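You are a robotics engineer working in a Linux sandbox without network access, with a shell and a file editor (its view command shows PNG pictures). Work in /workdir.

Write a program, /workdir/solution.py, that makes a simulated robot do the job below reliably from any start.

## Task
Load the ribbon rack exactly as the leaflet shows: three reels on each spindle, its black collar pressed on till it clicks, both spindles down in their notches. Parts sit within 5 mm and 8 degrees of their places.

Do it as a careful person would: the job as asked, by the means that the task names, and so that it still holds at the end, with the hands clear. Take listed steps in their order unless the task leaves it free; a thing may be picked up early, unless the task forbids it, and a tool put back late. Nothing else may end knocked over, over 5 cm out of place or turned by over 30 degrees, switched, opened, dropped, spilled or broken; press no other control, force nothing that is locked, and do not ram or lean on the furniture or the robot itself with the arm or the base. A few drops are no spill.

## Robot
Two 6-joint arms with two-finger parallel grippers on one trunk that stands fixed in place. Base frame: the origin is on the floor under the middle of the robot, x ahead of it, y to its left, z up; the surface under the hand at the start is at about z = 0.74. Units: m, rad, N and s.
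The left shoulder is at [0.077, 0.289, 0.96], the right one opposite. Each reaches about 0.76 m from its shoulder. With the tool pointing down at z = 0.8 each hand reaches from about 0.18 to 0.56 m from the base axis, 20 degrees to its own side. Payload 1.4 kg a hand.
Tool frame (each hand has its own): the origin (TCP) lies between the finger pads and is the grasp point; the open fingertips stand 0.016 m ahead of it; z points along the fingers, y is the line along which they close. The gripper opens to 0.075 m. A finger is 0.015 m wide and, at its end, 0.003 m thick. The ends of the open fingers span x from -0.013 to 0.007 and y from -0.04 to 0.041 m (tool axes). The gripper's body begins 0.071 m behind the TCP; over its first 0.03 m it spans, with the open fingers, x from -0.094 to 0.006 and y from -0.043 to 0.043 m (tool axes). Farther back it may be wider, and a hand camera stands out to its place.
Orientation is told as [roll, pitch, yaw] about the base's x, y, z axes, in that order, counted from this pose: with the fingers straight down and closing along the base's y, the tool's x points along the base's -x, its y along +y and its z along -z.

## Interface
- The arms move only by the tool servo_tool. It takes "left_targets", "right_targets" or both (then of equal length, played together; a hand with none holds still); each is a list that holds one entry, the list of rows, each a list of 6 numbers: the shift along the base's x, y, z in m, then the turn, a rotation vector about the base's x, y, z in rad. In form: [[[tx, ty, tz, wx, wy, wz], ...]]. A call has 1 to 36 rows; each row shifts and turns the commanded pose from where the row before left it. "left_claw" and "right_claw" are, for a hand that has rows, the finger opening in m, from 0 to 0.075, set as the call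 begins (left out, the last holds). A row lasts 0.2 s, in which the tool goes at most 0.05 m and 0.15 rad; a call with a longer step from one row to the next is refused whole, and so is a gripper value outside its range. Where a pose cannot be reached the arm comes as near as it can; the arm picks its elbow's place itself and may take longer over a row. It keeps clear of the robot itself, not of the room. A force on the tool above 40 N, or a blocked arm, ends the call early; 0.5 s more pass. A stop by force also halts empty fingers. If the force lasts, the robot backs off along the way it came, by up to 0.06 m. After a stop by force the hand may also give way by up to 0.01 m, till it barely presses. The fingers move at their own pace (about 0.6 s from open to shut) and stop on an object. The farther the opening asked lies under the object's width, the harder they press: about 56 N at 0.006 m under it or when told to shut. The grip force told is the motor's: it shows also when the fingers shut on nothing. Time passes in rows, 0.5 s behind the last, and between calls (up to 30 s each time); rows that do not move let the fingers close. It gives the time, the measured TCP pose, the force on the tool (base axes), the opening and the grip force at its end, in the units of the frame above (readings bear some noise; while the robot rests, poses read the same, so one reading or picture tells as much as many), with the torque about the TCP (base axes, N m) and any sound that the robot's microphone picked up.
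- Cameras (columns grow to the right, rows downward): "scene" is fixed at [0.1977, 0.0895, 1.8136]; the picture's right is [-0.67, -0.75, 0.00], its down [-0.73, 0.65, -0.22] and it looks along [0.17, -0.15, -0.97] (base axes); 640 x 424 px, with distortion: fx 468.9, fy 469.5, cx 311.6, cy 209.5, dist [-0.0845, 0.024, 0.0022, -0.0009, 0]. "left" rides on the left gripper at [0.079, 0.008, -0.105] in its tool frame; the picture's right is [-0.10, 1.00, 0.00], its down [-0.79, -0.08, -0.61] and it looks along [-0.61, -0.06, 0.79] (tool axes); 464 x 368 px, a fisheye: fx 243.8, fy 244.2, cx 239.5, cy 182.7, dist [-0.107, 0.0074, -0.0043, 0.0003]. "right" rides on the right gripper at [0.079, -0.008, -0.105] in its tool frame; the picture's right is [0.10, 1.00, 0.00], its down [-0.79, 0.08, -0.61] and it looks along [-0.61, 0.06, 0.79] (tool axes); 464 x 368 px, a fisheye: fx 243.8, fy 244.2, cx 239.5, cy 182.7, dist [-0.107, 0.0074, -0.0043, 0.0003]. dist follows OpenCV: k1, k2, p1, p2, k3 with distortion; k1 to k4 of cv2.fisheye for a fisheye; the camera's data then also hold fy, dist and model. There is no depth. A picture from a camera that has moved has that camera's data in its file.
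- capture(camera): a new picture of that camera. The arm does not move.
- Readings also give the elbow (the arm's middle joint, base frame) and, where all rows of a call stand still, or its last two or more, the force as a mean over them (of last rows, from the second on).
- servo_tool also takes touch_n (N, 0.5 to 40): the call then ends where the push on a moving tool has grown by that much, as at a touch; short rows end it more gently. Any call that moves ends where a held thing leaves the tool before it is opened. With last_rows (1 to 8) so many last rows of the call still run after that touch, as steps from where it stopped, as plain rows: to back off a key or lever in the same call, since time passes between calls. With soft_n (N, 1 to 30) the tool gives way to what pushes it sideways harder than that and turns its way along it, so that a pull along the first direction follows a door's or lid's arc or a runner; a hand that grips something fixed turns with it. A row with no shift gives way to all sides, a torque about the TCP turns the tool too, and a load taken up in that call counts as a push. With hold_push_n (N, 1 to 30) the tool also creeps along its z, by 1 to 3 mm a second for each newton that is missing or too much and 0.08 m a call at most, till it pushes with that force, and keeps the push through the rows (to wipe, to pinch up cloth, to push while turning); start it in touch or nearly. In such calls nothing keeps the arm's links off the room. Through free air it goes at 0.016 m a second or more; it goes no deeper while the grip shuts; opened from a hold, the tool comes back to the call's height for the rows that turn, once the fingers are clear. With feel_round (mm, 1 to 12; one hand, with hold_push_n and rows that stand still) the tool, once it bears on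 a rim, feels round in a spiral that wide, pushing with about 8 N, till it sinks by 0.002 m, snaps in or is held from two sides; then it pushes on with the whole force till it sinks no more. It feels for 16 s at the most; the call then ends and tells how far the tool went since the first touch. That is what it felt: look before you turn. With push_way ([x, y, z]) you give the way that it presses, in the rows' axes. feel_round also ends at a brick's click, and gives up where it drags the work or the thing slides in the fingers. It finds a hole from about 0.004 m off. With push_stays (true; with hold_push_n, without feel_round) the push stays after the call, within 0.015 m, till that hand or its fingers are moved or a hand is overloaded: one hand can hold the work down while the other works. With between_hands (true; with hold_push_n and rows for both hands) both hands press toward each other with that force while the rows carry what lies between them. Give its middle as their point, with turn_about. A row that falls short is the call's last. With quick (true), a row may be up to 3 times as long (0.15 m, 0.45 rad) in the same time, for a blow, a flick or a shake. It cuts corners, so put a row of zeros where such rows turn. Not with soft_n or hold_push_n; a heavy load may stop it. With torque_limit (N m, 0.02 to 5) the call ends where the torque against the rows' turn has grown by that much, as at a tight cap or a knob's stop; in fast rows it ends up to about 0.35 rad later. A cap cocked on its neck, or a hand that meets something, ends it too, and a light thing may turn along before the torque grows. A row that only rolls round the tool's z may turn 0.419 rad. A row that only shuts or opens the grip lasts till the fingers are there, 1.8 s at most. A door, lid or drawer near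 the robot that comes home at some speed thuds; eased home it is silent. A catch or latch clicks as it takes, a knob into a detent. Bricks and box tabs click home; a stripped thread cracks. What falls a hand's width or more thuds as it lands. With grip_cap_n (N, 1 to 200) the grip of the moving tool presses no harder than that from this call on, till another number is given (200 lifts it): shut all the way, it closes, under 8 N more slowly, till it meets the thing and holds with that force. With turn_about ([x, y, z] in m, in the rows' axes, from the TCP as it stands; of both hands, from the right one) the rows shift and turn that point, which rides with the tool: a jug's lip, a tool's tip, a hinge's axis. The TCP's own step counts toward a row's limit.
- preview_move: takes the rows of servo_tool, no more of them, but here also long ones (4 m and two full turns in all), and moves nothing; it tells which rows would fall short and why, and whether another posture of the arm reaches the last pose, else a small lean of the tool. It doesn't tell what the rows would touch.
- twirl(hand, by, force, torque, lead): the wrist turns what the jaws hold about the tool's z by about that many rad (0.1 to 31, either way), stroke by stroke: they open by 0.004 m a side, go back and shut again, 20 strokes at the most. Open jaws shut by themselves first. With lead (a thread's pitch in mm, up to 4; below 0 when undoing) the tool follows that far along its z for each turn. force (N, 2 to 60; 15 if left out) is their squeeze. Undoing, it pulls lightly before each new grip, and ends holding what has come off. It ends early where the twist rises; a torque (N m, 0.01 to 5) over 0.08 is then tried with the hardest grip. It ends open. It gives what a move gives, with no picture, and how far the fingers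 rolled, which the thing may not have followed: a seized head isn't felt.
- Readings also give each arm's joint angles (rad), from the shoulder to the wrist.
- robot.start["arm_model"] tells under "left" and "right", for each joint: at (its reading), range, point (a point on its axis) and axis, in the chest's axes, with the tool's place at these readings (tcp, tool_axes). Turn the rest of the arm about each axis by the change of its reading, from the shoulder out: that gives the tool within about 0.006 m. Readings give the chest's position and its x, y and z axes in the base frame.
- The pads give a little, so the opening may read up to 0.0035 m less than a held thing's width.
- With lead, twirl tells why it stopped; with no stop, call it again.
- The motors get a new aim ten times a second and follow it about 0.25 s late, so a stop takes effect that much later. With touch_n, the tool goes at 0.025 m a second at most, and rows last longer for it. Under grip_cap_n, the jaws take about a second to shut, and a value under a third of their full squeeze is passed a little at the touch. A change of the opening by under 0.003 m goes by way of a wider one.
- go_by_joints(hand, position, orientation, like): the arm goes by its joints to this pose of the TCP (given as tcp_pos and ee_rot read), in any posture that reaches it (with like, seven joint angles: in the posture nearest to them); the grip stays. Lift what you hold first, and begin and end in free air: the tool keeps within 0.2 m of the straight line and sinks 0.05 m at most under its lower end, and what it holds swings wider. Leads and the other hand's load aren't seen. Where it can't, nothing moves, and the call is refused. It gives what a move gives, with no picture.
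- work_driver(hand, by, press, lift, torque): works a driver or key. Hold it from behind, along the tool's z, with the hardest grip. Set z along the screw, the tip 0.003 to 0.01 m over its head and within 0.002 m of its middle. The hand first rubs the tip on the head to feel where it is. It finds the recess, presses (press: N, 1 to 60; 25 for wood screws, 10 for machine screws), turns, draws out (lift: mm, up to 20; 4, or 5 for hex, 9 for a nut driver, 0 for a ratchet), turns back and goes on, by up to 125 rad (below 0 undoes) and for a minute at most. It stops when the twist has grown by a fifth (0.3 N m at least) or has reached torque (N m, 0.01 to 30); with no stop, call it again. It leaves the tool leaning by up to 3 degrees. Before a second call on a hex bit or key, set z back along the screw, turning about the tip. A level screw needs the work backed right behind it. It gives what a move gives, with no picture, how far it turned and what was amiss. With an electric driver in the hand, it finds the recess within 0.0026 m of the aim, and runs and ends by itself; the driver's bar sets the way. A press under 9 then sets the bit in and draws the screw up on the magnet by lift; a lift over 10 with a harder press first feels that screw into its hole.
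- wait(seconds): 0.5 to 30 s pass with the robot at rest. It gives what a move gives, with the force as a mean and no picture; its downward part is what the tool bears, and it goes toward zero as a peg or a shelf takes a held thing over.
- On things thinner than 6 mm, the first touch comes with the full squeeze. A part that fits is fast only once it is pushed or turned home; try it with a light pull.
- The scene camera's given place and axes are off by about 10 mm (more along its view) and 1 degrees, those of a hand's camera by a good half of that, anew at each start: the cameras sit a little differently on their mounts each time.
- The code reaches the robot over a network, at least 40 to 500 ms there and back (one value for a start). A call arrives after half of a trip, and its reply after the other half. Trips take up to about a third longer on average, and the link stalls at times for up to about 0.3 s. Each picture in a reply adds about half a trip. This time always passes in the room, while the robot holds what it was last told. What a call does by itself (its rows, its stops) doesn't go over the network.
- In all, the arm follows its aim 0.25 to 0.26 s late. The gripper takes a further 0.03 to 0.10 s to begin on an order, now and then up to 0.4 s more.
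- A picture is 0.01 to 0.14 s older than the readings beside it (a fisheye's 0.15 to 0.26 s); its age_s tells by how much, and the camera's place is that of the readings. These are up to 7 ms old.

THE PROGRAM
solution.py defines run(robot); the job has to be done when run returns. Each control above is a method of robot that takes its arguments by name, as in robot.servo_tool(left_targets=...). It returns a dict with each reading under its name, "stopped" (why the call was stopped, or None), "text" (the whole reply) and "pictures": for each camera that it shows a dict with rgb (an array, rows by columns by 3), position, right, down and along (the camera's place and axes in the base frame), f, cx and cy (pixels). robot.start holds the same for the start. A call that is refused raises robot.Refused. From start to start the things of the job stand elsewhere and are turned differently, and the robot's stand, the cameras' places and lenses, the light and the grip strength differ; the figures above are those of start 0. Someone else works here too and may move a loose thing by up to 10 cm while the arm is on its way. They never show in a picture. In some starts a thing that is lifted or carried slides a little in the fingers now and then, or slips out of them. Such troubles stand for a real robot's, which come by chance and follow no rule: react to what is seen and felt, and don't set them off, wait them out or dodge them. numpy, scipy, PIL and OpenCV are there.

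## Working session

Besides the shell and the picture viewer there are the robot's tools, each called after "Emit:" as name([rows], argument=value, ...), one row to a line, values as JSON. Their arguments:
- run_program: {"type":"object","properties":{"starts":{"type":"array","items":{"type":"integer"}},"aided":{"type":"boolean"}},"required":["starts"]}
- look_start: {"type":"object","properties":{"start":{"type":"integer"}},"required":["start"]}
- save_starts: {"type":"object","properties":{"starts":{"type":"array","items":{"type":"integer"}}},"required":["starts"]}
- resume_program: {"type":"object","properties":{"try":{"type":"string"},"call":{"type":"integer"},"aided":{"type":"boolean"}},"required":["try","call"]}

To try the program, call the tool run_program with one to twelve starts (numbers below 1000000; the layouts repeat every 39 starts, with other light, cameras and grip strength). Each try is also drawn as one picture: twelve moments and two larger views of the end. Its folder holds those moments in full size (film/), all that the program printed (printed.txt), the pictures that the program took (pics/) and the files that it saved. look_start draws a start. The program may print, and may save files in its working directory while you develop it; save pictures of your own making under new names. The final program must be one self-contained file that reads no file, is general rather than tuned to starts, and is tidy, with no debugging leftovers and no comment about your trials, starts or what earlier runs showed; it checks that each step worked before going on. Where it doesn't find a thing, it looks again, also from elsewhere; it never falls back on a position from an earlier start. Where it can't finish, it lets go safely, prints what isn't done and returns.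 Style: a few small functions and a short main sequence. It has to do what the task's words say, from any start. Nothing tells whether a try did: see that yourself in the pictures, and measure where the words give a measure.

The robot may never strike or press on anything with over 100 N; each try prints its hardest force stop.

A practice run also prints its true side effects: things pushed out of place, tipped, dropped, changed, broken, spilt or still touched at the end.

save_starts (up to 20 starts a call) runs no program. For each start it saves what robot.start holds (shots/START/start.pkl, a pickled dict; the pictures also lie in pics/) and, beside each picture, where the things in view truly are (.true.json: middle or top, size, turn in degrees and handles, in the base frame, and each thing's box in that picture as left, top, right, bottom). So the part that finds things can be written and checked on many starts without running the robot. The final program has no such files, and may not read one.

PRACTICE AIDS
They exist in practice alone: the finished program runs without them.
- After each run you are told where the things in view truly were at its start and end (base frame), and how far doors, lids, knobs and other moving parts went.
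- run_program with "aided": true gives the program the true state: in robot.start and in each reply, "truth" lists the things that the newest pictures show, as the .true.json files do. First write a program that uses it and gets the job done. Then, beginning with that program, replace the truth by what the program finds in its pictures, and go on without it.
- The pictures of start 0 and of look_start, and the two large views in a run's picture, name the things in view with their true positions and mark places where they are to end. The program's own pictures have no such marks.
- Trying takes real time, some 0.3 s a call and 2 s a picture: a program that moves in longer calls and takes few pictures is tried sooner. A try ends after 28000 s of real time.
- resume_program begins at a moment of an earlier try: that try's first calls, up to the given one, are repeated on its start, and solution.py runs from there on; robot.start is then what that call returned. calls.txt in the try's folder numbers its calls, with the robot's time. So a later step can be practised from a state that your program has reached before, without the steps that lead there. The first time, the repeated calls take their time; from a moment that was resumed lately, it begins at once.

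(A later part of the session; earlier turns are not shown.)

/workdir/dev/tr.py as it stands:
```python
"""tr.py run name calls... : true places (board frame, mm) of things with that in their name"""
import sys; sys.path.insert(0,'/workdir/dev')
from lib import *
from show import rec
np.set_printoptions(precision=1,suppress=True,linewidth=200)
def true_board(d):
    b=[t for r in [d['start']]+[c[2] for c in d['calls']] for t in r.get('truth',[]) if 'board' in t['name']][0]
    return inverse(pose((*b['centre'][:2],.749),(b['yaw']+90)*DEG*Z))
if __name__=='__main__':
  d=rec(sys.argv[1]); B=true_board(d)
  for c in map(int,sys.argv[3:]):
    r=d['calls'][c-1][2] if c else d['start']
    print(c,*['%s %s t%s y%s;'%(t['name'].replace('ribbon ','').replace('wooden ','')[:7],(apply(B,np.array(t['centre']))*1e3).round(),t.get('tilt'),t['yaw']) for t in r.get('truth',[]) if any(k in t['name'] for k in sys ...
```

```bash
cd /workdir; cat runs/027_start96/printed.txt; echo ------; cat runs/027_start135/printed.txt; echo; grep -v "^ *nudge\|^ *look" runs/027_start135/log.txt | head -150
```

```text
------

   0     0s   look l  527/747 [ 5.9  8.3 -0.7 -3.6 -0.7  0.5]
   0     0s   look r  150/509 311/523 [16.1  4.5  9.4  0.6 -1.4 -0.1]
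   0     0s board [501.5  72.  749. ] 45.83662361046586
   1     6s      travel l [-90.4 290.3 199.8] lag [ 0.8 -0.3  0.2] F [ 1.1 -0.1  1.1] 
   2     6s   look l  412/556 [-1.2 -0.9  3.3 -0.5  0.2  0. ]
   3    10s      travel l [128.  290.2 200.3] lag [ 1.6 -0.7 -0.3] F [-1.7 -0.7 -0.2] 
   4    10s   look l  896/1085 [ 1.9 -0.5  0.8 -1.   0.2 -0.2]
   5    13s      travel l [103.3 138.2 201.9] lag [ 0.5 -1.3 -1.9] F [-2.6  1.2 -1. ] 
   6    13s   look l  631/924 [ 0.4  1.9 -2.4  0.3 -0.   0.1]
   7    16s      travel l [-87.5 144.1 198. ] lag [-1.8 -0.5  1.9] F [ 2.2 -1.2  1.4] 
   8    16s   look l  619/920 [-1.1  1.3 -1.2  0.2 -0.8  0. ]
   9    21s      travel l [123.1 460.3 248.8] lag [ 1.  -0.   0.9] F [ 0.4  0.  -2.7] 
  10    24s      travel r [-192.3 -234.3  201.6] lag [ 1.8  1.3 -1.6] F [-2.2 -0.8 -0.5] 
  11    24s   look r  559/778 [  1.1   0.2 -12.5  -0.2   0.2  -0.2]
  12    27s      travel r [ -45.9 -191.6  203.6] lag [ 2.4  0.6 -3.4] F [8.5 2.3 2.4] 
  13    27s   look r  354/565 [-1.1 -1.8  2.8 -0.1  0.1  0.2]
  14    32s      travel r [-529.7 -200.   260.5] lag [-0.5  2.7 -1.7] F [ 6.2 -2.8  2.4] 
  15    36s      travel l [ 73.3  12.3 200.5] lag [-0.2 -1.9 -0.5] F [-3.9  1.  -1.3] 
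  16    36s   look l  467/588 [-0.  -0.3 -0.8 -0.2  0.2 -0.3]
  17    40s      travel l [125.7 460.2 250.5] lag [-1.1 -0.5  0.1] F [2.7 0.3 1.4] 
  18    44s      travel r [-146.   -77.8  202.4] lag [ 4.1  0.8 -2.2] F [-3.  -1.2 -1.4] 
  19    44s   look r  663/914 [-1.3 -1.1 -0.8 -0.3 -0.3  0. ]
  19    44s survey spindle (array([-67.2, 181.7,  62.7]), 0)
  19    44s survey red (array([ 106.9, -232.2,   11.1]), 0)
  19    44s survey white (array([ 79. , 130.4,  11.5]), 0)
  19    44s survey green (array([-94. , 257.3,  11.4]), 1)
  19    44s survey collar (array([-140.1, -291.7,    6.2]), 0)
  19    44s survey spindle (array([-160.9, -156.8,   54.4]), 0)
  19    44s survey blue (array([ -16.8, -272.1,   10.8]), 0)
  19    44s survey yellow (array([-125.1,  117.2,   10.7]), 0)
  19    44s survey pink (array([  69. , -350. ,    8.5]), 15)
  19    44s survey collar (array([ -44.9, -100. ,    5.8]), 0)
  19    44s TAKE spindle by right cost 0.6 lean 30 from [-67.1 181.6  -0.8] to [ 107.  -232.3   28.1]
  20    56s      travel r [-85.7 173.2 134. ] lag [-0.3  1.2 -3.5] F [-0.8  0.2  1. ] 
  21    56s   look r  698/953 [ 0.4 -2.5 -2.7 -0.5  0.3 -0. ]
  21    56s     loc spindle 0 0.84 [82.5 84.  83. ] at [-67.1 182.1  -0.2] moved [0.1 0.6 0.6] axis [ 0.   0.1 57.3]
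  22    58s      glide r [-78.8 175.2 104.8] lag [ 0.3  2.5 -2.5] F [ 0.  -1.5  1.2] 
  23    58s   look r  630/939 [ 1.1 -1.2  0.8  0.   0.1 -0.1]
  23    58s     loc spindle 0 0.81 [81.8 81.3 81.8] at [-67.1 182.2  -0. ] moved [0.1 0.  0.1] axis [ 0.1  0.1 57.3]
  24    60s      nudge r [  5.1   6.4 -27.4] [-72.9 179.7  78.1] lag [-0.2  3.  -3.4] F [-3.6 -8.9  0.7] 
  25    62s      grip r [-73.1 179.6  75.9] lag [ 0.   3.  -1.3] F [-6.3 -9.9  0.3] 
  26    63s      glide r [-69.1 181.1  35.4] lag [1.4 1.4 4.6] F [-0.3 -1.2 -3.6] 
  26    63s   held, opening 9.0 force 33
  27    68s      travel r [ 107.1 -229.7   63.9] lag [-0.2 -1.3 -1.3] F [-2.1 -0.8  0.8] 
  28    68s   look r  32/220 124/164 125/165 FAIL [0. 0. 0. 0. 0. 0.]
  28    68s     hold spindle True 0.76 best 0.76 [ 1.1  0.2  1.2  0.  -0.  -0. ] foot [ 107.8 -229.8   62.4]
  28    68s     fit red 0 0.10 at [ 108.2 -234.4   -0.5] moved [ 1.8 -2.3 -0.6] axis [ 3.1 -0.4 57.2] turned 2.9
  28    68s PRINT Setback: the red part is not where it was.
  28    68s RECOVER 1
  29    72s      nudge r [ 0.   0.  95.1] [ 108.4 -230.6  148.1] lag [ 0.9 -1.2  8.8] F [-1.3 -0.7 -1. ] 
  30    73s      nudge r [0.  0.  3.9] [ 109.  -231.3  153.5] lag [-0.  -2.   7.4] F [-13.8  -5.6  -4.2] 
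  31    73s   look r  0/0 0/0 10/129 FAIL [0. 0. 0. 0. 0. 0.]
  31    73s     hold spindle True 0.74 best 0.74 [-0.5  0.1  0.7  0.1  0.2 -0. ] foot [ 109.6 -231.6  153.5]
  31    73s PUT spindle [   0.  -135.     1.5]
  32    77s      travel r [  -1.3 -136.3   43.5] lag [1.1 0.4 0.6] F [-0.1  0.9  0.6] 
  33    77s   look r  447/909 621/909 [ 2.6  0.9  9.1  0.1 -0.9  0.2]
  34    77s   look r  631/908 [ 0. -0.  0.  0.  0.  0.]
  34    77s     hold spindle True 0.68 best 0.68 [-0.9  0.   0.5  0.1  1.7 -0. ] foot [   1.7 -134.9   52.8]
  35    79s      glide r [  -4.3 -134.2   35.5] lag [3.5 0.3 7.3] F [-10.8  -3.8  -2.3] 
  36    80s      nudge r [  3.   -0.6 -12.5] [   1.1 -135.7   33.3] lag [ 1.7 -0.4 -3. ] F [-5.2 -2.8  0.5] 
  37    81s      nudge r [ -0.8   0.5 -10.3] [   1.9 -135.4   23.4] lag [ 0.5 -0.2 -3.4] F [4.9 2.1 1.9] 
  37    81s   rim at [   0. -135.   19.]
  38    82s      nudge r [-1.3  0.3 -1.4] [  -0.3 -134.8   18.2] lag [ 0.7 -0.5  0.4] F [3.8 1.7 0.7] 
  39    84s      nudge r [ 0.2 -0.2 -9.6] [   1.  -134.4   11. ] lag [-0.  -1.2 -2. ] F [7.3 4.4 1.5] 
  39    84s   RIM spindle right 19 True calls 2
  40    84s      nudge r [-0.7 -0.4 -9.5] [   0.7 -133.8    2.5] lag [ 0.1 -0.4 -3. ] F [-3.  -1.9  0.1] 
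  41    86s      glide r [  -7.5 -131.2   78.8] lag [-0.1  0.4  1.4] F [ 0.7 -0.2 -1. ] 
  42    86s      grip r [  -8.3 -131.1   77.9] lag [0.8 0.5 2.3] F [ 3.5  1.6 -0.3] 
  43    88s      glide r [ -21.3 -126.5  126.3] lag [-1.1  1.   4.4] F [ 2.4  0.9 -1. ] 
  44    88s   look r  620/944 [-0.3 -1.4 -0.3 -0.   0.  -0.2]
  44    88s     loc spindle 0 0.84 [80.1 83.9 75.8] at [   0.1 -135.3    0. ] moved [ 0.4 -0.4 -1.5] axis [ 0.2 -0.1 57.3]
  44    88s     loc spindle 0 0.84 [80.1 83.9 75.8] at [   0.1 -135.3    0. ] moved [ 0.4 -0.4 -1.5] axis [ 0.2 -0.1 57.3]
  44    88s SEEK red
  45    92s      travel r [ -66.2 -129.6  196.3] lag [ 0.1 -1.7  3.8] F [ 2.1  2.6 -0.1] 
  46    92s   look r  493/696 [ 0.1  1.6 -0.1 -0.  -0.   0.3]
  46    92s     match red 1 (array([ 107.9, -232.8,   -0.5]), array([ 0.4, -0.4, 57.3]))
  46    92s TAKE spindle by right cost 1.1 lean 40 from [-160.6 -157.1   -9.1] to [ 108.1 -233.    27.5]
  47    97s      travel r [-182.  -141.3  122.7] lag [-0.5 -0.4 -3.2] F [-0.8  0.5  1.2] 
  48    97s   look r  592/878 [ 1.5 -1.1 -0.  -0.  -0.2 -0.2]
  48    97s     loc spindle 0 0.84 [82.9 84.5 82.5] at [-160.8 -157.    -9.4] moved [ 0.4 -0.3 -0.4] axis [ 0.2 -0.1 57.3]
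  49    99s      glide r [-176.7 -145.4   90.3] lag [ 3.4 -2.6  0.9] F [-1.9 -0.6  1.5] 
  50    99s   look r  557/883 [-0.  -0.1  0.1 -0.   0.1 -0. ]
  50    99s     loc spindle 0 0.81 [80.7 80.5 78. ] at [-161.1 -156.7   -8.7] moved [-0.8  0.6  0.7] axis [-0.2  0.1 57.3]
  51   101s      nudge r [  9.7  -6.6 -22.1] [-166.5 -153.4   68.7] lag [ 3.3 -1.1  0.4] F [-1.9 -0.1  1.5] 
  52   103s      grip r [-163.8 -154.2   70. ] lag [ 0.6 -0.3 -0.9] F [-1.6 -0.9  0.6] 
  53   104s      glide r [-162.5 -155.2   26.1] lag [ 1.5 -0.3  5.3] F [ 0.1 -0.5 -2.6] 
  53   104s   held, opening 8.8 force 33
  54   110s      travel r [ 108.  -232.    65.9] lag [ 0.7  0.1 -3.3] F [0.  1.  1.6] 
  55   110s   look r  346/479 [-0.1  1.4  0.8  0.5  0.3  0. ]
  55   110s     hold spindle True 0.81 best 0.81 [-1.1  0.2  0.1 -0.   1.   0. ] foot [ 107.  -229.8   66.7]
  55   110s     fit red 0 0.84 at [ 108.6 -231.6   -1.2] moved [ 0.6  1.2 -0.7] axis [ 0.1  0.2 57.3] turned 0.7
  56   111s      nudge r [  3.   -1.9 -13. ] [ 106.6 -229.6   47.1] lag [ 3.2 -1.5  2.7] F [-4.6 -2.2  0.6] 
  57   112s      nudge r [ 3.2 -2.  -6.5] [ 112.3 -233.    44.2] lag [ 0.4 -2.4 -0.6] F [-18.9  -5.2   2. ] 
  58   112s   look r  360/498 [-0.6  1.  -0.2 -0.2 -0.1  0.1]
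  58   112s     hold spindle True 0.81 best 0.81 [-0.3 -0.   1.8  0.  -0.6 -0. ] foot [ 114.2 -231.3   43.9]
  58   112s     fit red 0 0.91 at [ 109.4 -231.    -1.1] moved [ 1.3  1.8 -0.6] axis [-0.4 -0.1 57.3] turned 0.8
  59   114s      nudge r [ -1.5  -0.5 -15.1] [ 113.6 -231.7   31.5] lag [ 0.4 -0.8 -3. ] F [0.7 0.2 1.8] 
  60   115s      nudge r [ -1.2  -0.2 -15.7] [ 115.  -233.6   22.6] lag [-1.2  0.6 -9.2] F [-12.   -3.    3.6] 
  61   115s      nudge r [-2.   1.  -6.7] [ 116.7 -234.7   22.7] lag [ -4.2   1.7 -15.3] F [1.5 1.4 1.2] 
  62   116s      nudge r [-3.1  1.8 -6.7] [ 118.1 -234.2   22.7] lag [ -7.    3.2 -20.8] F [1.3 1.2 2.3] 
  63   117s      nudge r [-13.    4.7  -6.4] [ 110.4 -231.5   18.6] lag [-10.8   3.9 -21.5] F [ 6.6  2.1 -0.3] 
  64   118s      nudge r [-16.5   6.   -2.1] [  94.8 -226.8   17.6] lag [-11.4   4.6 -22.1] F [5.2 1.8 0.4] 
  65   120s      nudge r [-14.6   6.   -1.1] [  81.8 -222.3   17.7] lag [-12.7   5.6 -22.9] F [ 9.8  3.6 -0.2] 
  66   121s      nudge r [-14.5   6.1  -1.3] [  68.2 -217.7   17.9] lag [-13.3   6.6 -23.8] F [6.5 1.6 0.2] 
  67   122s      nudge r [-14.1   6.1  -1.4] [  55.4 -212.2   18. ] lag [-14.1   6.7 -24.6] F [ 4.7  2.4 -0.2] 
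  68   123s      nudge r [-14.1   5.5  -1.4] [  42.1 -207.3   18.6] lag [-14.5   6.9 -26.1] F [6.5 2.4 0.3] 
  69   124s      nudge r [-13.8   5.4  -2. ] [  28.6 -203.1   18.5] lag [-14.4   7.6 -27.3] F [-0.9  0.   2.2] 
  70   125s      nudge r [-13.4   5.7  -1.8] [  17.3 -199.1   18.9] lag [-15.8   8.7 -28.8] F [ 3.9  1.4 -0.1] 
  71   127s      nudge r [ 0.   0.  72.8] [  -7.3 -185.5   51.2] lag [ 1.4 -0.4  5.7] F [-1.1  0.4 -2.8] 
  72   128s      nudge r [0.  0.  1.5] [  -7.3 -185.9   53.8] lag [ 1.2 -0.9  4.7] F [ 0.8  1.1 -1. ] 
  73   128s   look r  527/862 [ 0.4 -0.2 -1.1  0.1  0.1  0.2]
  73   128s     hold spindle True 0.84 best 0.84 [-0.  -0.   0.1  0.2 -0.7 -0.1] foot [  -6.2 -185.6   52.9]
  73   128s PUT spindle [  0.  135.    1.5]
  74   134s      travel r [ -0.1 133.7  49.7] lag [ 0.6  0.4 -5.7] F [-0.1 -1.1  0.8] 
  75   134s   look r  666/890 [-0.7  0.5 -1.5 -0.4  0.2  0. ]
  75   134s     hold spindle True 0.74 best 0.74 [ 0.5  0.  -0.9 -0.1 -0.1  0.1] foot [ -1.9 133.8  48.5]
  76   136s      glide r [ -0.9 134.   42.7] lag [ 1.2  0.2 -4.1] F [0.5 0.4 1.3] 
  77   137s      nudge r [  0.6   0.7 -19.7] [ -0.9 134.   22.8] lag [ 1.7  1.4 -3.8] F [-5.2 -6.7  0.5] 
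  77   137s   rim at [  0. 135.  19.]
  78   138s      nudge r [ 0.6  0.7 -0.8] [ -1.9 135.3  20. ] lag [ 2.9 -0.4 -1.8] F [3.3 4.5 0.1] 
  79   139s      nudge r [ 1.3 -0.2  0. ] [ -0.5 136.2  19.9] lag [ 2.7  0.7 -1.7] F [-2.6 -2.4  0. ] 
  80   140s      nudge r [ 0.3 -0.8  0. ] [ -0.1 135.1  19.6] lag [ 2.7  1.  -1.4] F [-7.  -8.7 -1.9] 
  81   141s      nudge r [  0.1  -0.1 -10.6] [  0.5 135.6  18.3] lag [  2.4   0.4 -10.8] F [-1.7 -2.6  2.9] 
  81   141s   RIM spindle right 19 False calls 4
  82   142s      nudge r [ 0.   0.  26.8] [ -2.  135.4  25.5] lag [3.6 0.5 8.8] F [ 2.9  3.6 -2.2] 
  83   143s      nudge r [0.  0.  4.8] [ -1.3 135.1  32.6] lag [ 3.4 -0.6  6.4] F [1.6 1.8 0.4] 
  84   143s   look r  663/912 [ 0.3 -0.9 -0.9  0.1  0.1 -0. ]
  84   143s     hold spindle True 0.70 best 0.70 [ 1.   0.1 -1.1 -0.1 -0.6  0.1] foot [ -1.9 134.4  32. ]
  85   145s      nudge r [ 1.2  0.6 -9. ] [  2.1 134.8  33. ] lag [ 1.6 -0.8 -3.8] F [-2.9 -5.9  1.6] 
  86   146s      nudge r [ -1.7   0.3 -10. ] [  1.6 135.3  23.6] lag [ 0.3  0.5 -4.4] F [4.2 6.7 1.2] 
  86   146s   rim at [ -0.3 135.3  19. ]
  87   147s      nudge r [-1.3 -0.  -1.6] [  0.4 135.1  21.4] lag [ 0.2  0.6 -3.7] F [-0.2  1.1  0.4] 
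  88   148s      nudge r [ -0.5   0.1 -12.4] [ -0.5 134.9   9.8] lag [ 0.7  0.7 -4.5] F [1.2 1.5 1.6] 
  88   148s   RIM spindle right 19 True calls 2
  89   149s      nudge r [ 0.2  0.3 -8.3] [ -0.5 134.8   1.5] lag [ 0.6  0.8 -4.5] F [1.  1.  0.9] 
  90   150s      glide r [ -4.1 134.1  80.9] lag [-0.  -0.1 -0.6] F [ 0.1  0.8 -2. ] 
  91   151s      grip r [ -4.2 134.5  80.6] lag [-0.1  0.5 -0.3] F [-0.5  0.  -0.4] 
  92   153s      glide r [-21.6 131.9 129.3] lag [-0.9 -0.2  3.1] F [ 1.7  2.2 -0.1] 
  93   153s   look r  703/920 [-0.2 -0.5  0.3 -0.   0.  -0.1]
  93   153s     loc spindle 0 0.80 [82.6 80.4 82.1] at [  0.5 134.8   0.7] moved [ 0.7 -0.2 -0.8] axis [ 0.2 -0.  57.3]
  93   153s     loc spindle 0 0.80 [82.6 80.4 82.1] at [  0.5 134.8   0.7] moved [ 0.7 -0.2 -0.8] axis [ 0.2 -0.  57.3]
  94   157s      travel r [ -94.7 -136.2  195.9] lag [-0.4 -0.3  4.1] F [ 0.1  0.4 -0.5] 
  95   157s   look r  626/857 [-0.   0.6  1.9  0.2 -0.5 -0. ]
  95   157s     loc red 0 0.81 [79.1 80.9 80.7] at [  -2.4 -188.9   -0.4] moved [-7.   6.2 -0.4] axis [ 0.1 -0.  57.3]
  95   157s TAKE spindle by right cost 1.2 lean 40 from [  0.5 134.8   0.7] to [  69.4 -354.4   24.9]
  96   163s      travel r [-24.8 132.  134.2] lag [-0.3  1.9 -4.8] F [ 0.1 -0.3  1.5] 
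  97   163s   look r  696/947 [-0.3 -0.6 -1.6 -0.4  0.2 -0.1]
  97   163s     loc spindle 0 0.86 [86.  86.  84.9] at [  0.5 134.9   0.8] moved [ 0.  -0.   0.1] axis [ 0.2 -0.1 57.3]
  98   165s      glide r [-17.  133.6 103. ] lag [ 2.   1.6 -1.6] F [-1.4 -3.8 -0.8] 
  99   165s   look r  662/951 [ 0.3 -0.2 -0.6 -0.   0.1  0. ]
```

View /workdir/runs/027_start135/film.png

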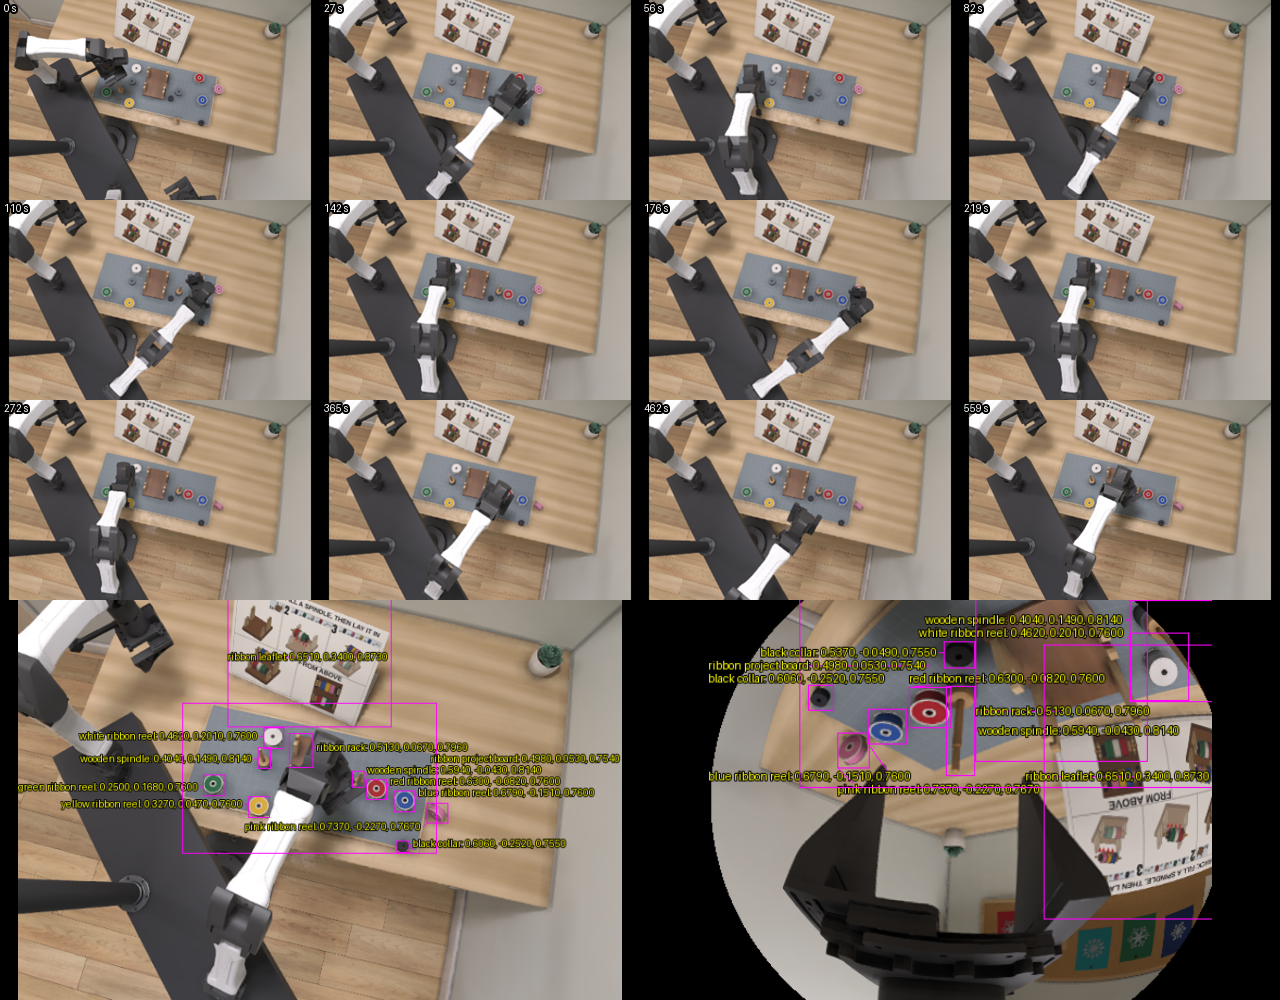

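```bash
cd /workdir; awk '$1>=100' runs/027_start135/log.txt | grep -v "  look " | awk '$1<=135' | cut -c1-170; echo ...; awk '$1>135' runs/027_start135/log.txt | grep "PRINT\|TAKE\|SEEK\|match\|RECOVER\|PUT" | cut -c1-170; python3 dev/tr.py 27/135 pink 100 104 106 108 110 112 114 116 118 120 122 124 126
```

```text
 100   167s      nudge r [  8.9   1.3 -23.7] [ -9.3 134.6  78.5] lag [ 3.3  1.7 -1.5] F [-0.5 -0.9  2. ] 
 101   169s      grip r [ -7.5 134.6  78.4] lag [ 1.6  1.2 -1.5] F [-0.7  0.2  0.3] 
 102   170s      glide r [ -4.3 134.   35.6] lag [2.8 1.5 6.1] F [-7.4 -8.5 -2.5] 
 102   170s   held, opening 8.9 force 35
 103   176s      travel r [  67.7 -354.8   60.2] lag [ 2.2  1.9 -0.6] F [-1.7 -1.1  0.3] 
 104   176s     hold spindle True 0.77 best 0.77 [-0.8  0.2 -0.1 -0.1  0.7  0.1] foot [  65.4 -356.9   63.3]
 104   176s     fit pink 0 0.82 at [  69.8 -345.9   -2.9] moved [ 0.9  1.1 -0.7] axis [  0.2 -15.6  55.1] turned 1.4
 105   178s      nudge r [  5.2   3.5 -12.6] [  69.4 -354.1   51.7] lag [ 1.8  0.4 -1.5] F [-7.8 -0.8  1.5] 
 106   179s      nudge r [  2.4   1.5 -13.5] [  70.9 -353.4   37.7] lag [ 2.4  1.1 -1.1] F [-5.5 -0.2  1.4] 
 107   179s     hold spindle True 0.83 best 0.83 [-0.1  0.   1.5  0.1 -1.2 -0.1] foot [  74.9 -351.2   38.5]
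 107   179s     fit pink 0 0.82 at [  70.3 -346.    -2.7] moved [ 1.4  0.9 -0.6] axis [  0.1 -15.8  55.1] turned 1.6
 108   180s      nudge r [ -1.1  -0.5 -12.1] [  75.5 -351.3   28.8] lag [ 1.4  1.4 -3.2] F [-12.3  -1.8   1.8] 
 109   182s      nudge r [ -1.5  -0.5 -15.3] [  78.3 -353.2   21.7] lag [ -1.8   2.4 -10.7] F [ 2.  -0.3  1.4] 
 110   182s      nudge r [-3.3  0.8 -8.2] [  80.4 -355.    22.2] lag [ -5.    5.  -17.9] F [11.6  1.2 -0.7] 
 111   184s      nudge r [-4.7  2.  -8.5] [  80.7 -356.    20.9] lag [ -8.6   6.7 -23.7] F [ 4.4 -0.2  0.7] 
 112   185s      nudge r [-14.1   2.5  -6.9] [  70.1 -354.3   19.3] lag [-10.9   6.9 -27.9] F [15.2  2.4 -2.6] 
 113   186s      nudge r [-15.9   1.3  -5.3] [  57.8 -353.3   18.5] lag [-13.7   6.7 -31.6] F [ 6.3  1.3 -0.1] 
 114   187s      nudge r [-16.5   0.5  -4.4] [  42.5 -355.4   18.7] lag [-14.1   8.4 -35.3] F [8.  1.8 0.7] 
 115   188s      nudge r [-15.1   1.9  -4.5] [  30.2 -355.5   18.6] lag [-16.2   9.7 -38.6] F [7.3 0.9 0.6] 
 116   189s      nudge r [-15.8   2.   -4.2] [  12.8 -360.9   18.8] lag [-14.2  15.3 -42.1] F [5.8 1.5 1. ] 
 117   190s      nudge r [-12.9   5.6  -4.3] [  -1.8 -364.1   19.4] lag [-12.4  22.1 -46.2] F [5.7 1.5 1.7] 
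 118   191s      nudge r [-12.1   7.7  -4.9] [ -10.8 -359.2   18.9] lag [-14.7  23.8 -49.5] F [4.4 0.1 2.3] 
 119   193s      nudge r [-15.    4.2  -4.2] [ -23.7 -356.4   15.3] lag [-16.5  24.3 -49.4] F [ 4.  -1.   1.5] 
 120   194s      nudge r [-15.3   2.1  -0.5] [ -46.8 -345.9   -3.1] lag [-10.5  17.8 -33.7] F [ 3.4  0.8 -0.1] 
 121   196s      nudge r [ 0.   0.  77.7] [ -65.4 -323.2   28.8] lag [2. 2. 5.] F [ 2.8  0.8 -2.9] 
 122   197s      nudge r [0.  0.  1.1] [ -65.8 -323.1   28.4] lag [2.1 1.7 6.4] F [ 1.3 -0.5 -2.1] 
 123   197s     hold spindle True 0.79 best 0.79 [ 0.2 -0.  -0.6 -0.  -1.6  0. ] foot [ -65.6 -322.8   29.1]
 123   197s PUT spindle [  0.  135.    1.5]
 124   204s      travel r [  0.2 133.8  49.4] lag [ 0.6  0.8 -5.3] F [-0.1  1.2  0.8] 
 125   204s     hold spindle True 0.76 best 0.76 [ 0.1 -0.1 -0.2 -0.1  0.5  0.1] foot [ -1.1 134.   48.2]
 126   205s      glide r [ -0.9 134.2  42.8] lag [ 1.   0.2 -4.6] F [-0.5  0.9  1.3] 
 127   207s      nudge r [  0.7   0.6 -19.8] [  0.6 134.8  23. ] lag [ 0.4 -0.1 -4.5] F [4.6 5.6 1.5] 
 127   207s   rim at [  0. 135.  19.]
 128   208s      nudge r [ -0.4   0.2 -14. ] [  5.1 135.6  19.2] lag [ -3.1   0.5 -14.7] F [0.7 0.  3. ] 
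 128   208s   RIM spindle right 19 False calls 1
 129   209s      nudge r [ 0.   0.  30.7] [ -3.  134.4  27.6] lag [2.2 0.4 7.5] F [ 1.1  1.3 -2.7] 
 130   210s      nudge r [0.  0.  3.3] [ -2.5 134.5  31. ] lag [1.8 1.4 7.4] F [-0.1  0.4 -1.6] 
 131   210s     hold spindle True 0.69 best 0.69 [ 0.7  0.  -0.6  0.  -0.2 -0. ] foot [ -2.9 132.7  30.3]
 132   212s      nudge r [ 1.8  1.8 -7.3] [ -0.6 133.   30.5] lag [ 2.   1.9 -0.2] F [-3.6 -3.9  0.3] 
 133   212s      nudge r [ 0.2  1.6 -7.5] [  1.9 134.3  27.8] lag [ 0.4  2.3 -5. ] F [4.5 4.8 1.4] 
 134   213s      nudge r [-1.6  0.7 -4.8] [  0.  135.3  22.2] lag [ 0.4  1.9 -4.1] F [1.7 1.8 1.1] 
 134   213s   rim at [ -0.3 135.3  19. ]
 135   214s      nudge r [ -0.2  -0.  -13.2] [  0.3 135.9  18. ] lag [  0.    1.3 -13.1] F [0.7 0.5 6.1] 
 135   214s   RIM spindle right 19 False calls 1
...
 208   287s TAKE spindle by right cost 0.8 lean 30 from [  0.8 135.4   0.7] to [ -37.5 -360.9   23.8]
 218   308s PRINT Setback: the pink part is not where it was.
 218   308s RECOVER 2
 221   312s PUT spindle [  0.  135.    1.5]
 231   328s SEEK pink
 233   333s     match pink 1 None
 233   333s     match pink 1 None
 233   333s     match pink 1 (array([ -40.7, -360.1,   19.3]), array([ 48.9, -29.8,   0.3]))
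 233   333s PRINT Setback: no hand gets the spindle part to its place.
 233   333s RECOVER 3
 233   333s SEEK spindle
 235   365s     match spindle 1 (array([   0.6, -135.1,   -0.1]), array([-0. , -0. , 57.3]))
 235   365s PRINT Setback: no hand gets the spindle part to its place.
 235   365s RECOVER 4
 235   365s SEEK spindle
 237   397s     match spindle 1 (array([   2.3, -136.6,   -1.4]), array([-1.3,  0.6, 57.3]))
 237   397s PRINT Setback: no hand gets the spindle part to its place.
 237   397s RECOVER 5
 237   397s SEEK spindle
 239   429s     match spindle 1 (array([   0.6, -135.3,   -0.1]), array([ 0. , -0. , 57.3]))
 239   429s PRINT Setback: no hand gets the spindle part to its place.
 239   429s RECOVER 6
 239   429s SEEK spindle
 241   462s     match spindle 1 (array([   2.5, -136.1,   -0.3]), array([-0. ,  0.1, 57.3]))
 241   462s PRINT Setback: no hand gets the spindle part to its place.
 241   462s RECOVER 7
 241   462s SEEK spindle
 243   496s     match spindle 1 (array([   0.4, -135.1,   -0.1]), array([ 0.1,  0.1, 57.3]))
 243   496s PRINT Setback: no hand gets the spindle part to its place.
 243   496s RECOVER 8
 243   496s SEEK spindle
 245   529s     match spindle 1 (array([   0.2, -135.9,    0. ]), array([ 0.2, -0.2, 57.3]))
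 245   529s PRINT Setback: no hand gets the spindle part to its place.
 245   529s RECOVER 9
100 pink re [  68. -349.    9.] t16 y-146.0;
104 pink re [  68. -349.    9.] t16 y-146.0;
106 pink re [  68. -349.    9.] t16 y-146.0;
108 pink re [  68. -349.    9.] t16 y-146.0;
110 pink re [  68. -349.    9.] t17 y-145.0;
112 pink re [  67. -349.    9.] t11 y-146.0;
114 pink re [  42. -351.   10.] t9 y-148.0;
116 pink re [  15. -356.   12.] t23 y-153.0;
118 pink re [  -8. -360.   20.] t63 y166.0;
120 pink re [ -30. -366.   18.] t90 y105.0;
122 pink re [ -30. -366.   18.] t90 y105.0;
124 pink re [ -30. -366.   18.] t90 y105.0;
126 pink re [ -30. -366.   18.] t90 y105.0;
```

```bash
cd /workdir; grep "PRINT\|TAKE\|SEEK\|RECOVER\|PUT" runs/027_start96/log.txt | cut -c1-170
```

```text
  19    42s TAKE spindle by right cost 0.6 lean 30 from [-160.6 -157.3   -9.3] to [ 107.  -232.4   28.2]
  45    83s PUT spindle [   0.  -135.     1.5]
  59   102s TAKE spindle by right cost 0.7 lean 30 from [-67.2 181.8  -0.8] to [  68.8 -354.2   25.2]
  90   143s PUT spindle [  0.  135.    1.5]
 134   194s PRINT Setback: the pink part is not where it was.
 134   194s RECOVER 1
 134   194s TAKE red by right cost 17.1 lean 45 from [   7.7 -193.6   -0.4] to [ -7.6 249.6   0. ]
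 138   211s PRINT Setback: the red part lies otherwise than planned.
 138   211s RECOVER 2
 140   214s TAKE red by right cost 20.3 lean 45 from [   9.  -192.1   -0.4] to [ -7.6 249.6   0. ]
 148   235s PUT red [ -7.6 249.6   0. ]
 157   248s TAKE red by left cost 0.1 lean 10 from [ -8.7 248.8  -0.6] to [  0.  135.   30.9]
 166   268s PUT red [  0.  135.   30.9]
 179   284s TAKE white by left cost 1.0 lean 10 from [ 79.  130.4   0.5] to [  0.  135.   52.9]
 189   302s PUT white [  0.  135.   52.9]
 210   330s TAKE green by left cost 0.1 lean 10 from [-94.2 256.9   0.5] to [  0.  135.   74.9]
 220   345s PUT green [  0.  135.   74.9]
 235   362s TAKE collar by right cost 4.4 lean 45 from [ -44.9 -100.     0.1] to [-113.7  205.6    0. ]
 245   385s PUT collar [-113.7  205.6    0. ]
 254   398s TAKE collar by left cost 0.1 lean 10 from [-114.6  205.4    0.3] to [  0.  135.   98.4]
 262   416s PUT collar [  0.  135.   98.4]
 273   430s TAKE spindle by right cost 2.7 lean 70 from [  1.5 135.2   0.2] to [-20.   62.5  55.5]
 281   449s PUT spindle [-20.   62.5  55.5]
 295   468s TAKE spindle by right cost 2.8 lean 40 from [   0.5 -134.8    0.2] to [  0.  135.    1.5]
 302   485s PUT spindle [  0.  135.    1.5]
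 313   500s TAKE blue by right cost 4.1 lean 50 from [ -16.7 -272.1   -0.3] to [-113.7  205.6    0. ]
 320   513s PUT blue [-113.7  205.6    0. ]
 329   528s TAKE blue by left cost 0.1 lean 10 from [-115.4  204.7   -0.7] to [  0.  135.   30.9]
 337   546s PUT blue [  0.  135.   30.9]
 355   566s TAKE yellow by left cost 0.1 lean 10 from [-125.1  117.2   -0.4] to [  0.  135.   52.9]
 362   577s PUT yellow [  0.  135.   52.9]
 377   594s TAKE pink by right cost 3.4 lean 50 from [ -61.1 -334.4   -0.3] to [-113.7  132.2    0. ]
 387   612s PUT pink [-113.7  132.2    0. ]
 396   624s TAKE pink by left cost 0.0 lean 10 from [-115.6  133.2   -0.6] to [  0.  135.   74.9]
 404   643s PUT pink [  0.  135.   74.9]
 417   657s TAKE collar by right cost 2.4 lean 20 from [-140.1 -291.7    0.4] to [-113.7  132.2    0. ]
 425   674s PUT collar [-113.7  132.2    0. ]
 434   687s TAKE collar by left cost 0.0 lean 10 from [-113.6  132.5    0.4] to [  0.  135.   98.4]
 442   704s PUT collar [  0.  135.   98.4]
 463   726s TAKE spindle by left cost 3.2 lean 60 from [  0.4 135.4   0.2] to [-169.1  198.    26.9]
 470   743s PUT spindle [-169.1  198.    26.9]
 479   757s TAKE spindle by left cost 0.4 lean 110 from [-165.4  195.7   25.6] to [60.  62.5 81.5]
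 486   768s PUT spindle [60.  62.5 81.5]
 503   788s RECOVER 3
```

```bash
cd /workdir; cat src/05_parts* src/06_find*
```

```text
# ---------------------------------------------------------------- the parts

# Each shape is a pile of cylinders (low, high, radius) on the part's z axis.
SHAPES = {'spindle': [(0, 0.0193, 0.004), (0.0193, 0.0289, 0.0158), (0.0289, 0.0971, 0.005), (0.0971, 0.127, 0.004)],
          'reel': [(0, 0.022, 0.0269)],
          'collar': [(0, 0.0115, 0.01585)]}
RIBBON = 0.0011, 0.0209, 0.02435                 # what is wound between a reel's two flanges
SOLIDS = {kind: [cylinder(*piece) for piece in shape] for kind, shape in SHAPES.items()}
CORES = dict(SOLIDS, reel=[cylinder(*RIBBON), cylinder(0, RIBBON[0], 0.0269), cylinder(RIBBON[1], 0.0218, 0.0269)])
# Colours against the mat's, in logarithms: red over green, blue over green, brightness.
TINTS = {'red': (1.18, 0.08, -0.6), 'white': (0.07, -0.06, 0.4), 'green': (-0.65, -0.42, -0.6),
         'blue': (-0.33, 0.5, -0.4), 'yellow': (0.26, -1.08, -0.1), 'pink': (0.52, 0.19, 0.1),
         'collar': (0.06, 0, -0.95), 'spindle': (0.3, -0.39, -0.45)}


def flank_marks(low, high, radius, eye, cue=ANY_CHANGE):
    """The two straight outlines of a cylinder."""
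    turns = np.arctan2(eye[1], eye[0]) + np.arccos(min(radius / norm(eye[:2]), 1)) * np.array([-1, 1])
    return [line_marks(out * radius + low * Z, out * radius + high * Z, out, cue, 0.0025)
            for out in np.c_[np.cos(turns), np.sin(turns), [0, 0]]]


def reel_marks(name, eye):
    """A reel shows where ribbon and flanges meet, and the bore and label on its nearer face."""
    red, blue, _ = np.subtract(TINTS['white'], TINTS[name])
    paler = unit(np.array([red, 0, blue]) - (red + blue) / 3)
    marks, rim = flank_marks(*RIBBON, eye, paler), SHAPES['reel'][0][2]
    for level, outward in zip(RIBBON, (-1, 1)):
        beyond = (eye[2] - level) * outward
        border = circle_marks(level, rim, -paler) if beyond > 0 else circle_marks(level, RIBBON[2], paler)
        facing = border[:, 2] @ eye > rim
        marks.append(border[facing])
        face = level + 0.0009 * outward
        if beyond > 0.2 * norm(eye[:2]):
            rings = [(0.0054, BRIGHTER), (0.009, -paler - BRIGHTER / 2), (0.0243, paler + BRIGHTER / 2)]
            marks += [circle_marks(face, *ring) for ring in rings[:1 if name == 'white' else 3]]
        if name == 'white':
            marks.append(circle_marks(face if beyond > 0 else level, rim, ANY_CHANGE)[facing != (beyond > 0)])
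    return marks


def outline_marks(part, eye):
    """The edges that a part may show to an eye, both in the part's frame."""
    if part.kind == 'reel':
        return np.vstack(reel_marks(part.name, eye))
    marks = []
    for low, high, radius in SHAPES[part.kind]:
        marks += flank_marks(low, high, radius, eye)
        marks += [circle_marks(height, radius, ANY_CHANGE) for height in (low, high)]
        marks += [circle_marks(height, 0.0041, BRIGHTER) for height in (low, high) if part.kind == 'collar']
    return np.vstack(marks)


class Part:
    """A spindle, reel or collar. A spindle carries its load along."""

    def __init__(self, name):
        self.name, self.pose, self.load = name, None, []
        self.guesses = []                        # poses to try first when it has to be sought
        self.kind = name if name in SHAPES else 'reel'
        self.height = SHAPES[self.kind][-1][1]
        self.footing = 0 if name == 'spindle' else SHAPES[self.kind][0][2]   # the radius that it lies on

    def middle(self, frame):
        return apply(frame, self.height / 2 * Z)

    def seat(self, index):
        """The height on a spindle of the foot of this part of its load."""
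        return SHAPES['spindle'][1][1] + 0.0005 + index * SHAPES['reel'][0][1] + 0.0015 * (index == 3)

    def on_its_side(self):
        """The pose in which it lies along x: on its rim, or a bare spindle on its flange and tip."""
        if self.kind == 'spindle' and not self.load:
            return pose(0.0184 * Z, 96.7 * DEG * Y)
        return pose((self.load or [self])[0].footing * Z, 90 * DEG * Y)

    def pieces(self, frame):
        """The part and all that is on it, each with its pose."""
        return [(self, frame)] + [(part, frame @ pose(self.seat(k) * Z)) for k, part in enumerate(self.load)]

    def solids(self, frame, shapes=SOLIDS):
        return [solid for part, place in self.pieces(frame) for solid in placed(place, shapes[part.kind])]

    def marks(self, view, frame, solids):
        marks = np.vstack([placed_marks(place, outline_marks(part, apply(inverse(place), view.eye)))
                           for part, place in self.pieces(frame)])
        return marks[view.sees(marks[:, 0], solids + self.solids(frame, CORES))]

    def measure(self, views, solids, guess, shift, tilt, axes=np.eye(4), reaches=(8, 4, 2)):
        """Fit the part to the pictures, from a guess that may be off by such shifts and tilts.

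        Gives its pose and the share of its edges that fit; loosely, for a load has play.
        """
        about, spread = axes.copy(), np.r_[np.broadcast_to(shift, 3), np.broadcast_to(tilt, 3)]
        about[:3, 3] = self.middle(guess)
        frame, hits, total = fit(views, lambda view, frame: self.marks(view, frame, solids),
                                 guess, about, spread, reaches, 1.5 if self.load else 0.8)
        return frame, hits / max(total, 60)

    def balls(self, frame):
        """Balls (x, y, z, radius) that stand for the part."""
        points = [apply(place, ring(12) * radius + height * Z)
                  for part, place in self.pieces(frame) for low, high, radius in SHAPES[part.kind]
                  for height in np.linspace(low, high, 2 + int((high - low) / 0.03))]
        return np.pad(np.vstack(points), ((0, 0), (0, 1)))

# ---------------------------------------------------------------- finding things

CELL = 0.004
AREA = np.arange(-0.26, 0.33, CELL), np.arange(-0.54, 0.54, CELL)


@lru_cache(8)
def tints(view):
    """The picture in the terms of TINTS."""
    spots = GRID_MARKS[::9, 0] + (0.006, 0.006, 0)
    pixels = view.project(spots[view.sees(spots, RACK)])
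    mat = sample(view.logs, pixels)[np.argsort(sample(view.blueness, pixels))[len(pixels) // 4:]]
    return (view.logs - np.median(mat, 0)) @ np.float32([[1, 0, 1 / 3], [-1, -1, 1 / 3], [0, 1, 1 / 3]])


def likeness(tint, name):
    return np.exp(-0.5 * (((tint - TINTS[name]) / (0.12, 0.12, 0.4)) ** 2).sum(-1))


def resting(places, radius):
    """How a disc lies at these places: flat, or aslant from the board's edge to the table."""
    beyond = (places - np.clip(places, -BOARD, BOARD)) * [1, 1, 0]
    out = norm(beyond)[..., None]
    tilt = np.arcsin(np.minimum(-TABLE / (radius + out + 1e-9), 0.6)) * (out > 0) * (out < radius)
    level = np.where(out < radius, -out * np.tan(tilt), TABLE * (out > 0))
    return pose(places * [1, 1, 0] + level * Z, np.cross(Z, unit(beyond)) * tilt)


def presence(views, part, frames):
    """How much the pictures look as if the part had each of these poses, from 0 to 1."""
    if part.load:
        return np.mean([presence(views, reel, place @ pose(-reel.height / 2 * Z)) for reel, place in part.pieces(frames)[1:4]], 0)
    inner, outer = np.concatenate([
        [ring(8) * reach + height * Z for reach in (0.6 * radius, radius + 0.006)]
        for low, high, radius in SHAPES[part.kind]
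        for height in np.linspace(high, low, 1 + int((high - low) / 0.025), endpoint=False)], 1)
    scores = np.zeros((len(views), len(frames)))
    for score, view in zip(scores, views):
        near = view.sees(part.middle(frames))
        pixels = [view.project(apply(frames[near], points)) for points in (inner, outer)]
        inside, outside = (sample(tints(view), at) for at in pixels)
        seen = sample(view.usable, pixels[0]) * sample(view.usable, pixels[1]) > 0.99
        score[near] = (seen * likeness(inside, part.name) * np.minimum(norm(inside - outside) / 0.3, 1)).mean(1)
    return np.maximum(np.sort(scores, 0)[-2:].mean(0), 0.7 * scores.max(0))


def likely_places(views, part, taken, count):
    """The places where a patch of the part's colour stands out most."""
    places = resting(mesh(*AREA, [0]), 0)[:, :3, 3]
    size, level = {'reel': (0.014, 0.022), 'collar': (0.008, 0.008), 'spindle': (0.005, 0.025)}[part.kind]
    score, weight, points = 0, 20, places.reshape(len(AREA[0]), -1, 3) + level * Z
    for view in views:
        pixels = view.project(points)
        usable, nearness = sample(view.usable, pixels), norm(points - view.eye) ** -4
        patch = likeness(sample(tints(view), pixels), part.name) * usable
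        narrow, wide = (cv2.GaussianBlur(patch, (0, 0), k * size / CELL) for k in (1, 2.5))
        score, weight = score + np.maximum(narrow - wide, 0) * nearness, weight + usable * nearness
    score = score / weight
    peaks = np.flatnonzero((score == cv2.dilate(score, np.ones((5, 5)))) & (score > 0.01))
    peaks = peaks[distances(places[peaks] + 0.01 * Z, taken) > 0]
    return places[peaks[np.argsort(-score.flat[peaks])[:count]]]


def locate(views, part, guess, solids, shift=0.005):
    """Fit a part that no hand holds, rather to a pose in which it rests than to any other.

    Gives the pose and the share of its edges that fit.
    """
    level = (shift, shift, 0.0006), (0.01, 0.01, 0.1)
    frame, share = part.measure(views, solids, guess, *level)
    fits = [(share, frame, share)]
    if frame[2, 3] < 0.012 and frame[2, 2] > 0.7:
        rests = resting(frame[:3, 3] + np.vstack([np.zeros(3), 0.003 * ring(4)]), part.footing)
        kinds = 2 * (rests[:, 2, 2] < 0.999) + (rests[:, 2, 3] <= TABLE)
        for rest in rests[np.unique(kinds, return_index=True)[1]]:
            rest = pose(rest[:3, 3] - frame[:3, 3]) @ pointed(frame, rest[:3, 2])
            rest, share = part.measure(views, solids, rest, *level)
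            fits.append((share + 0.04, rest, share))
    frame, share = part.measure(views, solids, max(fits, key=itemgetter(0))[1], 0.004, 0.1)
    return max(fits + [(share - 0.12, frame, share)], key=itemgetter(0))[1:]


def best_match(views, part, groups, solids):
    """Of these groups of guesses, the pose that the pictures bear out best, or None."""
    def has_room(frames):
        beside = part.middle(frames)[..., None, :] + 0.5 * part.footing * apply(frames * [1, 1, 1, 0], ring(3))
        return distances(beside, solids).min(-1) > (0.002 if part.footing else 0.012)

    guesses = []
    for frames in groups:
        scores = presence(views, part, frames) * has_room(frames)
        guesses.append((scores.max(), frames[scores.argmax()]))
    best, found = 0.27, None
    for score, frame in sorted(guesses, key=itemgetter(0), reverse=True)[:6]:
        if score > 0.12 and best < 0.45:
            middle = part.middle(frame)
            near = [view for view in views if view.sees(middle[None], solids)[0]]
            near = sorted(near, key=lambda view: norm(view.eye - middle))[:3]
            frame = part.measure(near, solids, frame, (0.006, 0.006, 0.002), 0.04, reaches=(14, 8))[0]
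            frame, share = locate(near, part, frame, solids)
            score = share * presence(views, part, frame[None])[0] ** 0.5
            if score > best and has_room(frame):
                best, found = score, frame
    return found


def find_part(views, part, solids):
    """Look for a part in the pictures, upright or on its side, apart from the solids. Gives its pose or None."""
    places = likely_places(views, (part.load or [part])[0], solids, 12 if part.kind == 'spindle' else 8)
    nearby = mesh(*[np.linspace(-1, 1, 11) * (0.025 if part.kind == 'reel' else 0.015)] * 2, [0])
    found = best_match(views, part, resting(places[:, None] + nearby, part.footing), solids)
    if found is None:
        turns = pose(turn=np.arange(0, 360, 5)[:, None, None] * DEG * Z)
        shifts = pose(mesh(np.arange(0.007 - part.height, 0, 0.012), [-0.005, 0, 0.005], [0]))
        lying = (turns @ shifts @ part.on_its_side()).reshape(-1, 4, 4)
        found = best_match(views, part, resting(places, 0)[:, None] @ lying, solids)
    return found


LEAFLET = np.array([0.134, 0.21, 0.265])         # its top corner, from the middle of its foot


def leaflet_solid(frame, margin):
    corners = np.array([(0, 1, 0), (1, 1, 1), (2, 1, 0)]) * LEAFLET + (-margin, margin, 0)
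    return placed(frame, [hull(np.vstack([corners, corners * [1, -1, 1]]))])


def find_leaflet(views):
    """The pose of the leaflet that stands behind the board."""
    slope, foot = LEAFLET * [1, 0, 1], np.outer(np.linspace(-0.2, 0.2, 17), Y)
    sides = np.array([side * Y for side in (-1, 1) for _ in range(8)])
    edges = sides * LEAFLET + np.outer(np.tile(np.linspace(0.05, 0.6, 8), 2), slope)
    probes = np.vstack([foot + 0.04 * slope, edges - 0.012 * sides]), np.vstack([foot - 0.01 * X, edges + 0.012 * sides])
    return search(views, probes, TABLE, (0.22, 0, 0), (0.08, 0.2, 0.35), 15)
```

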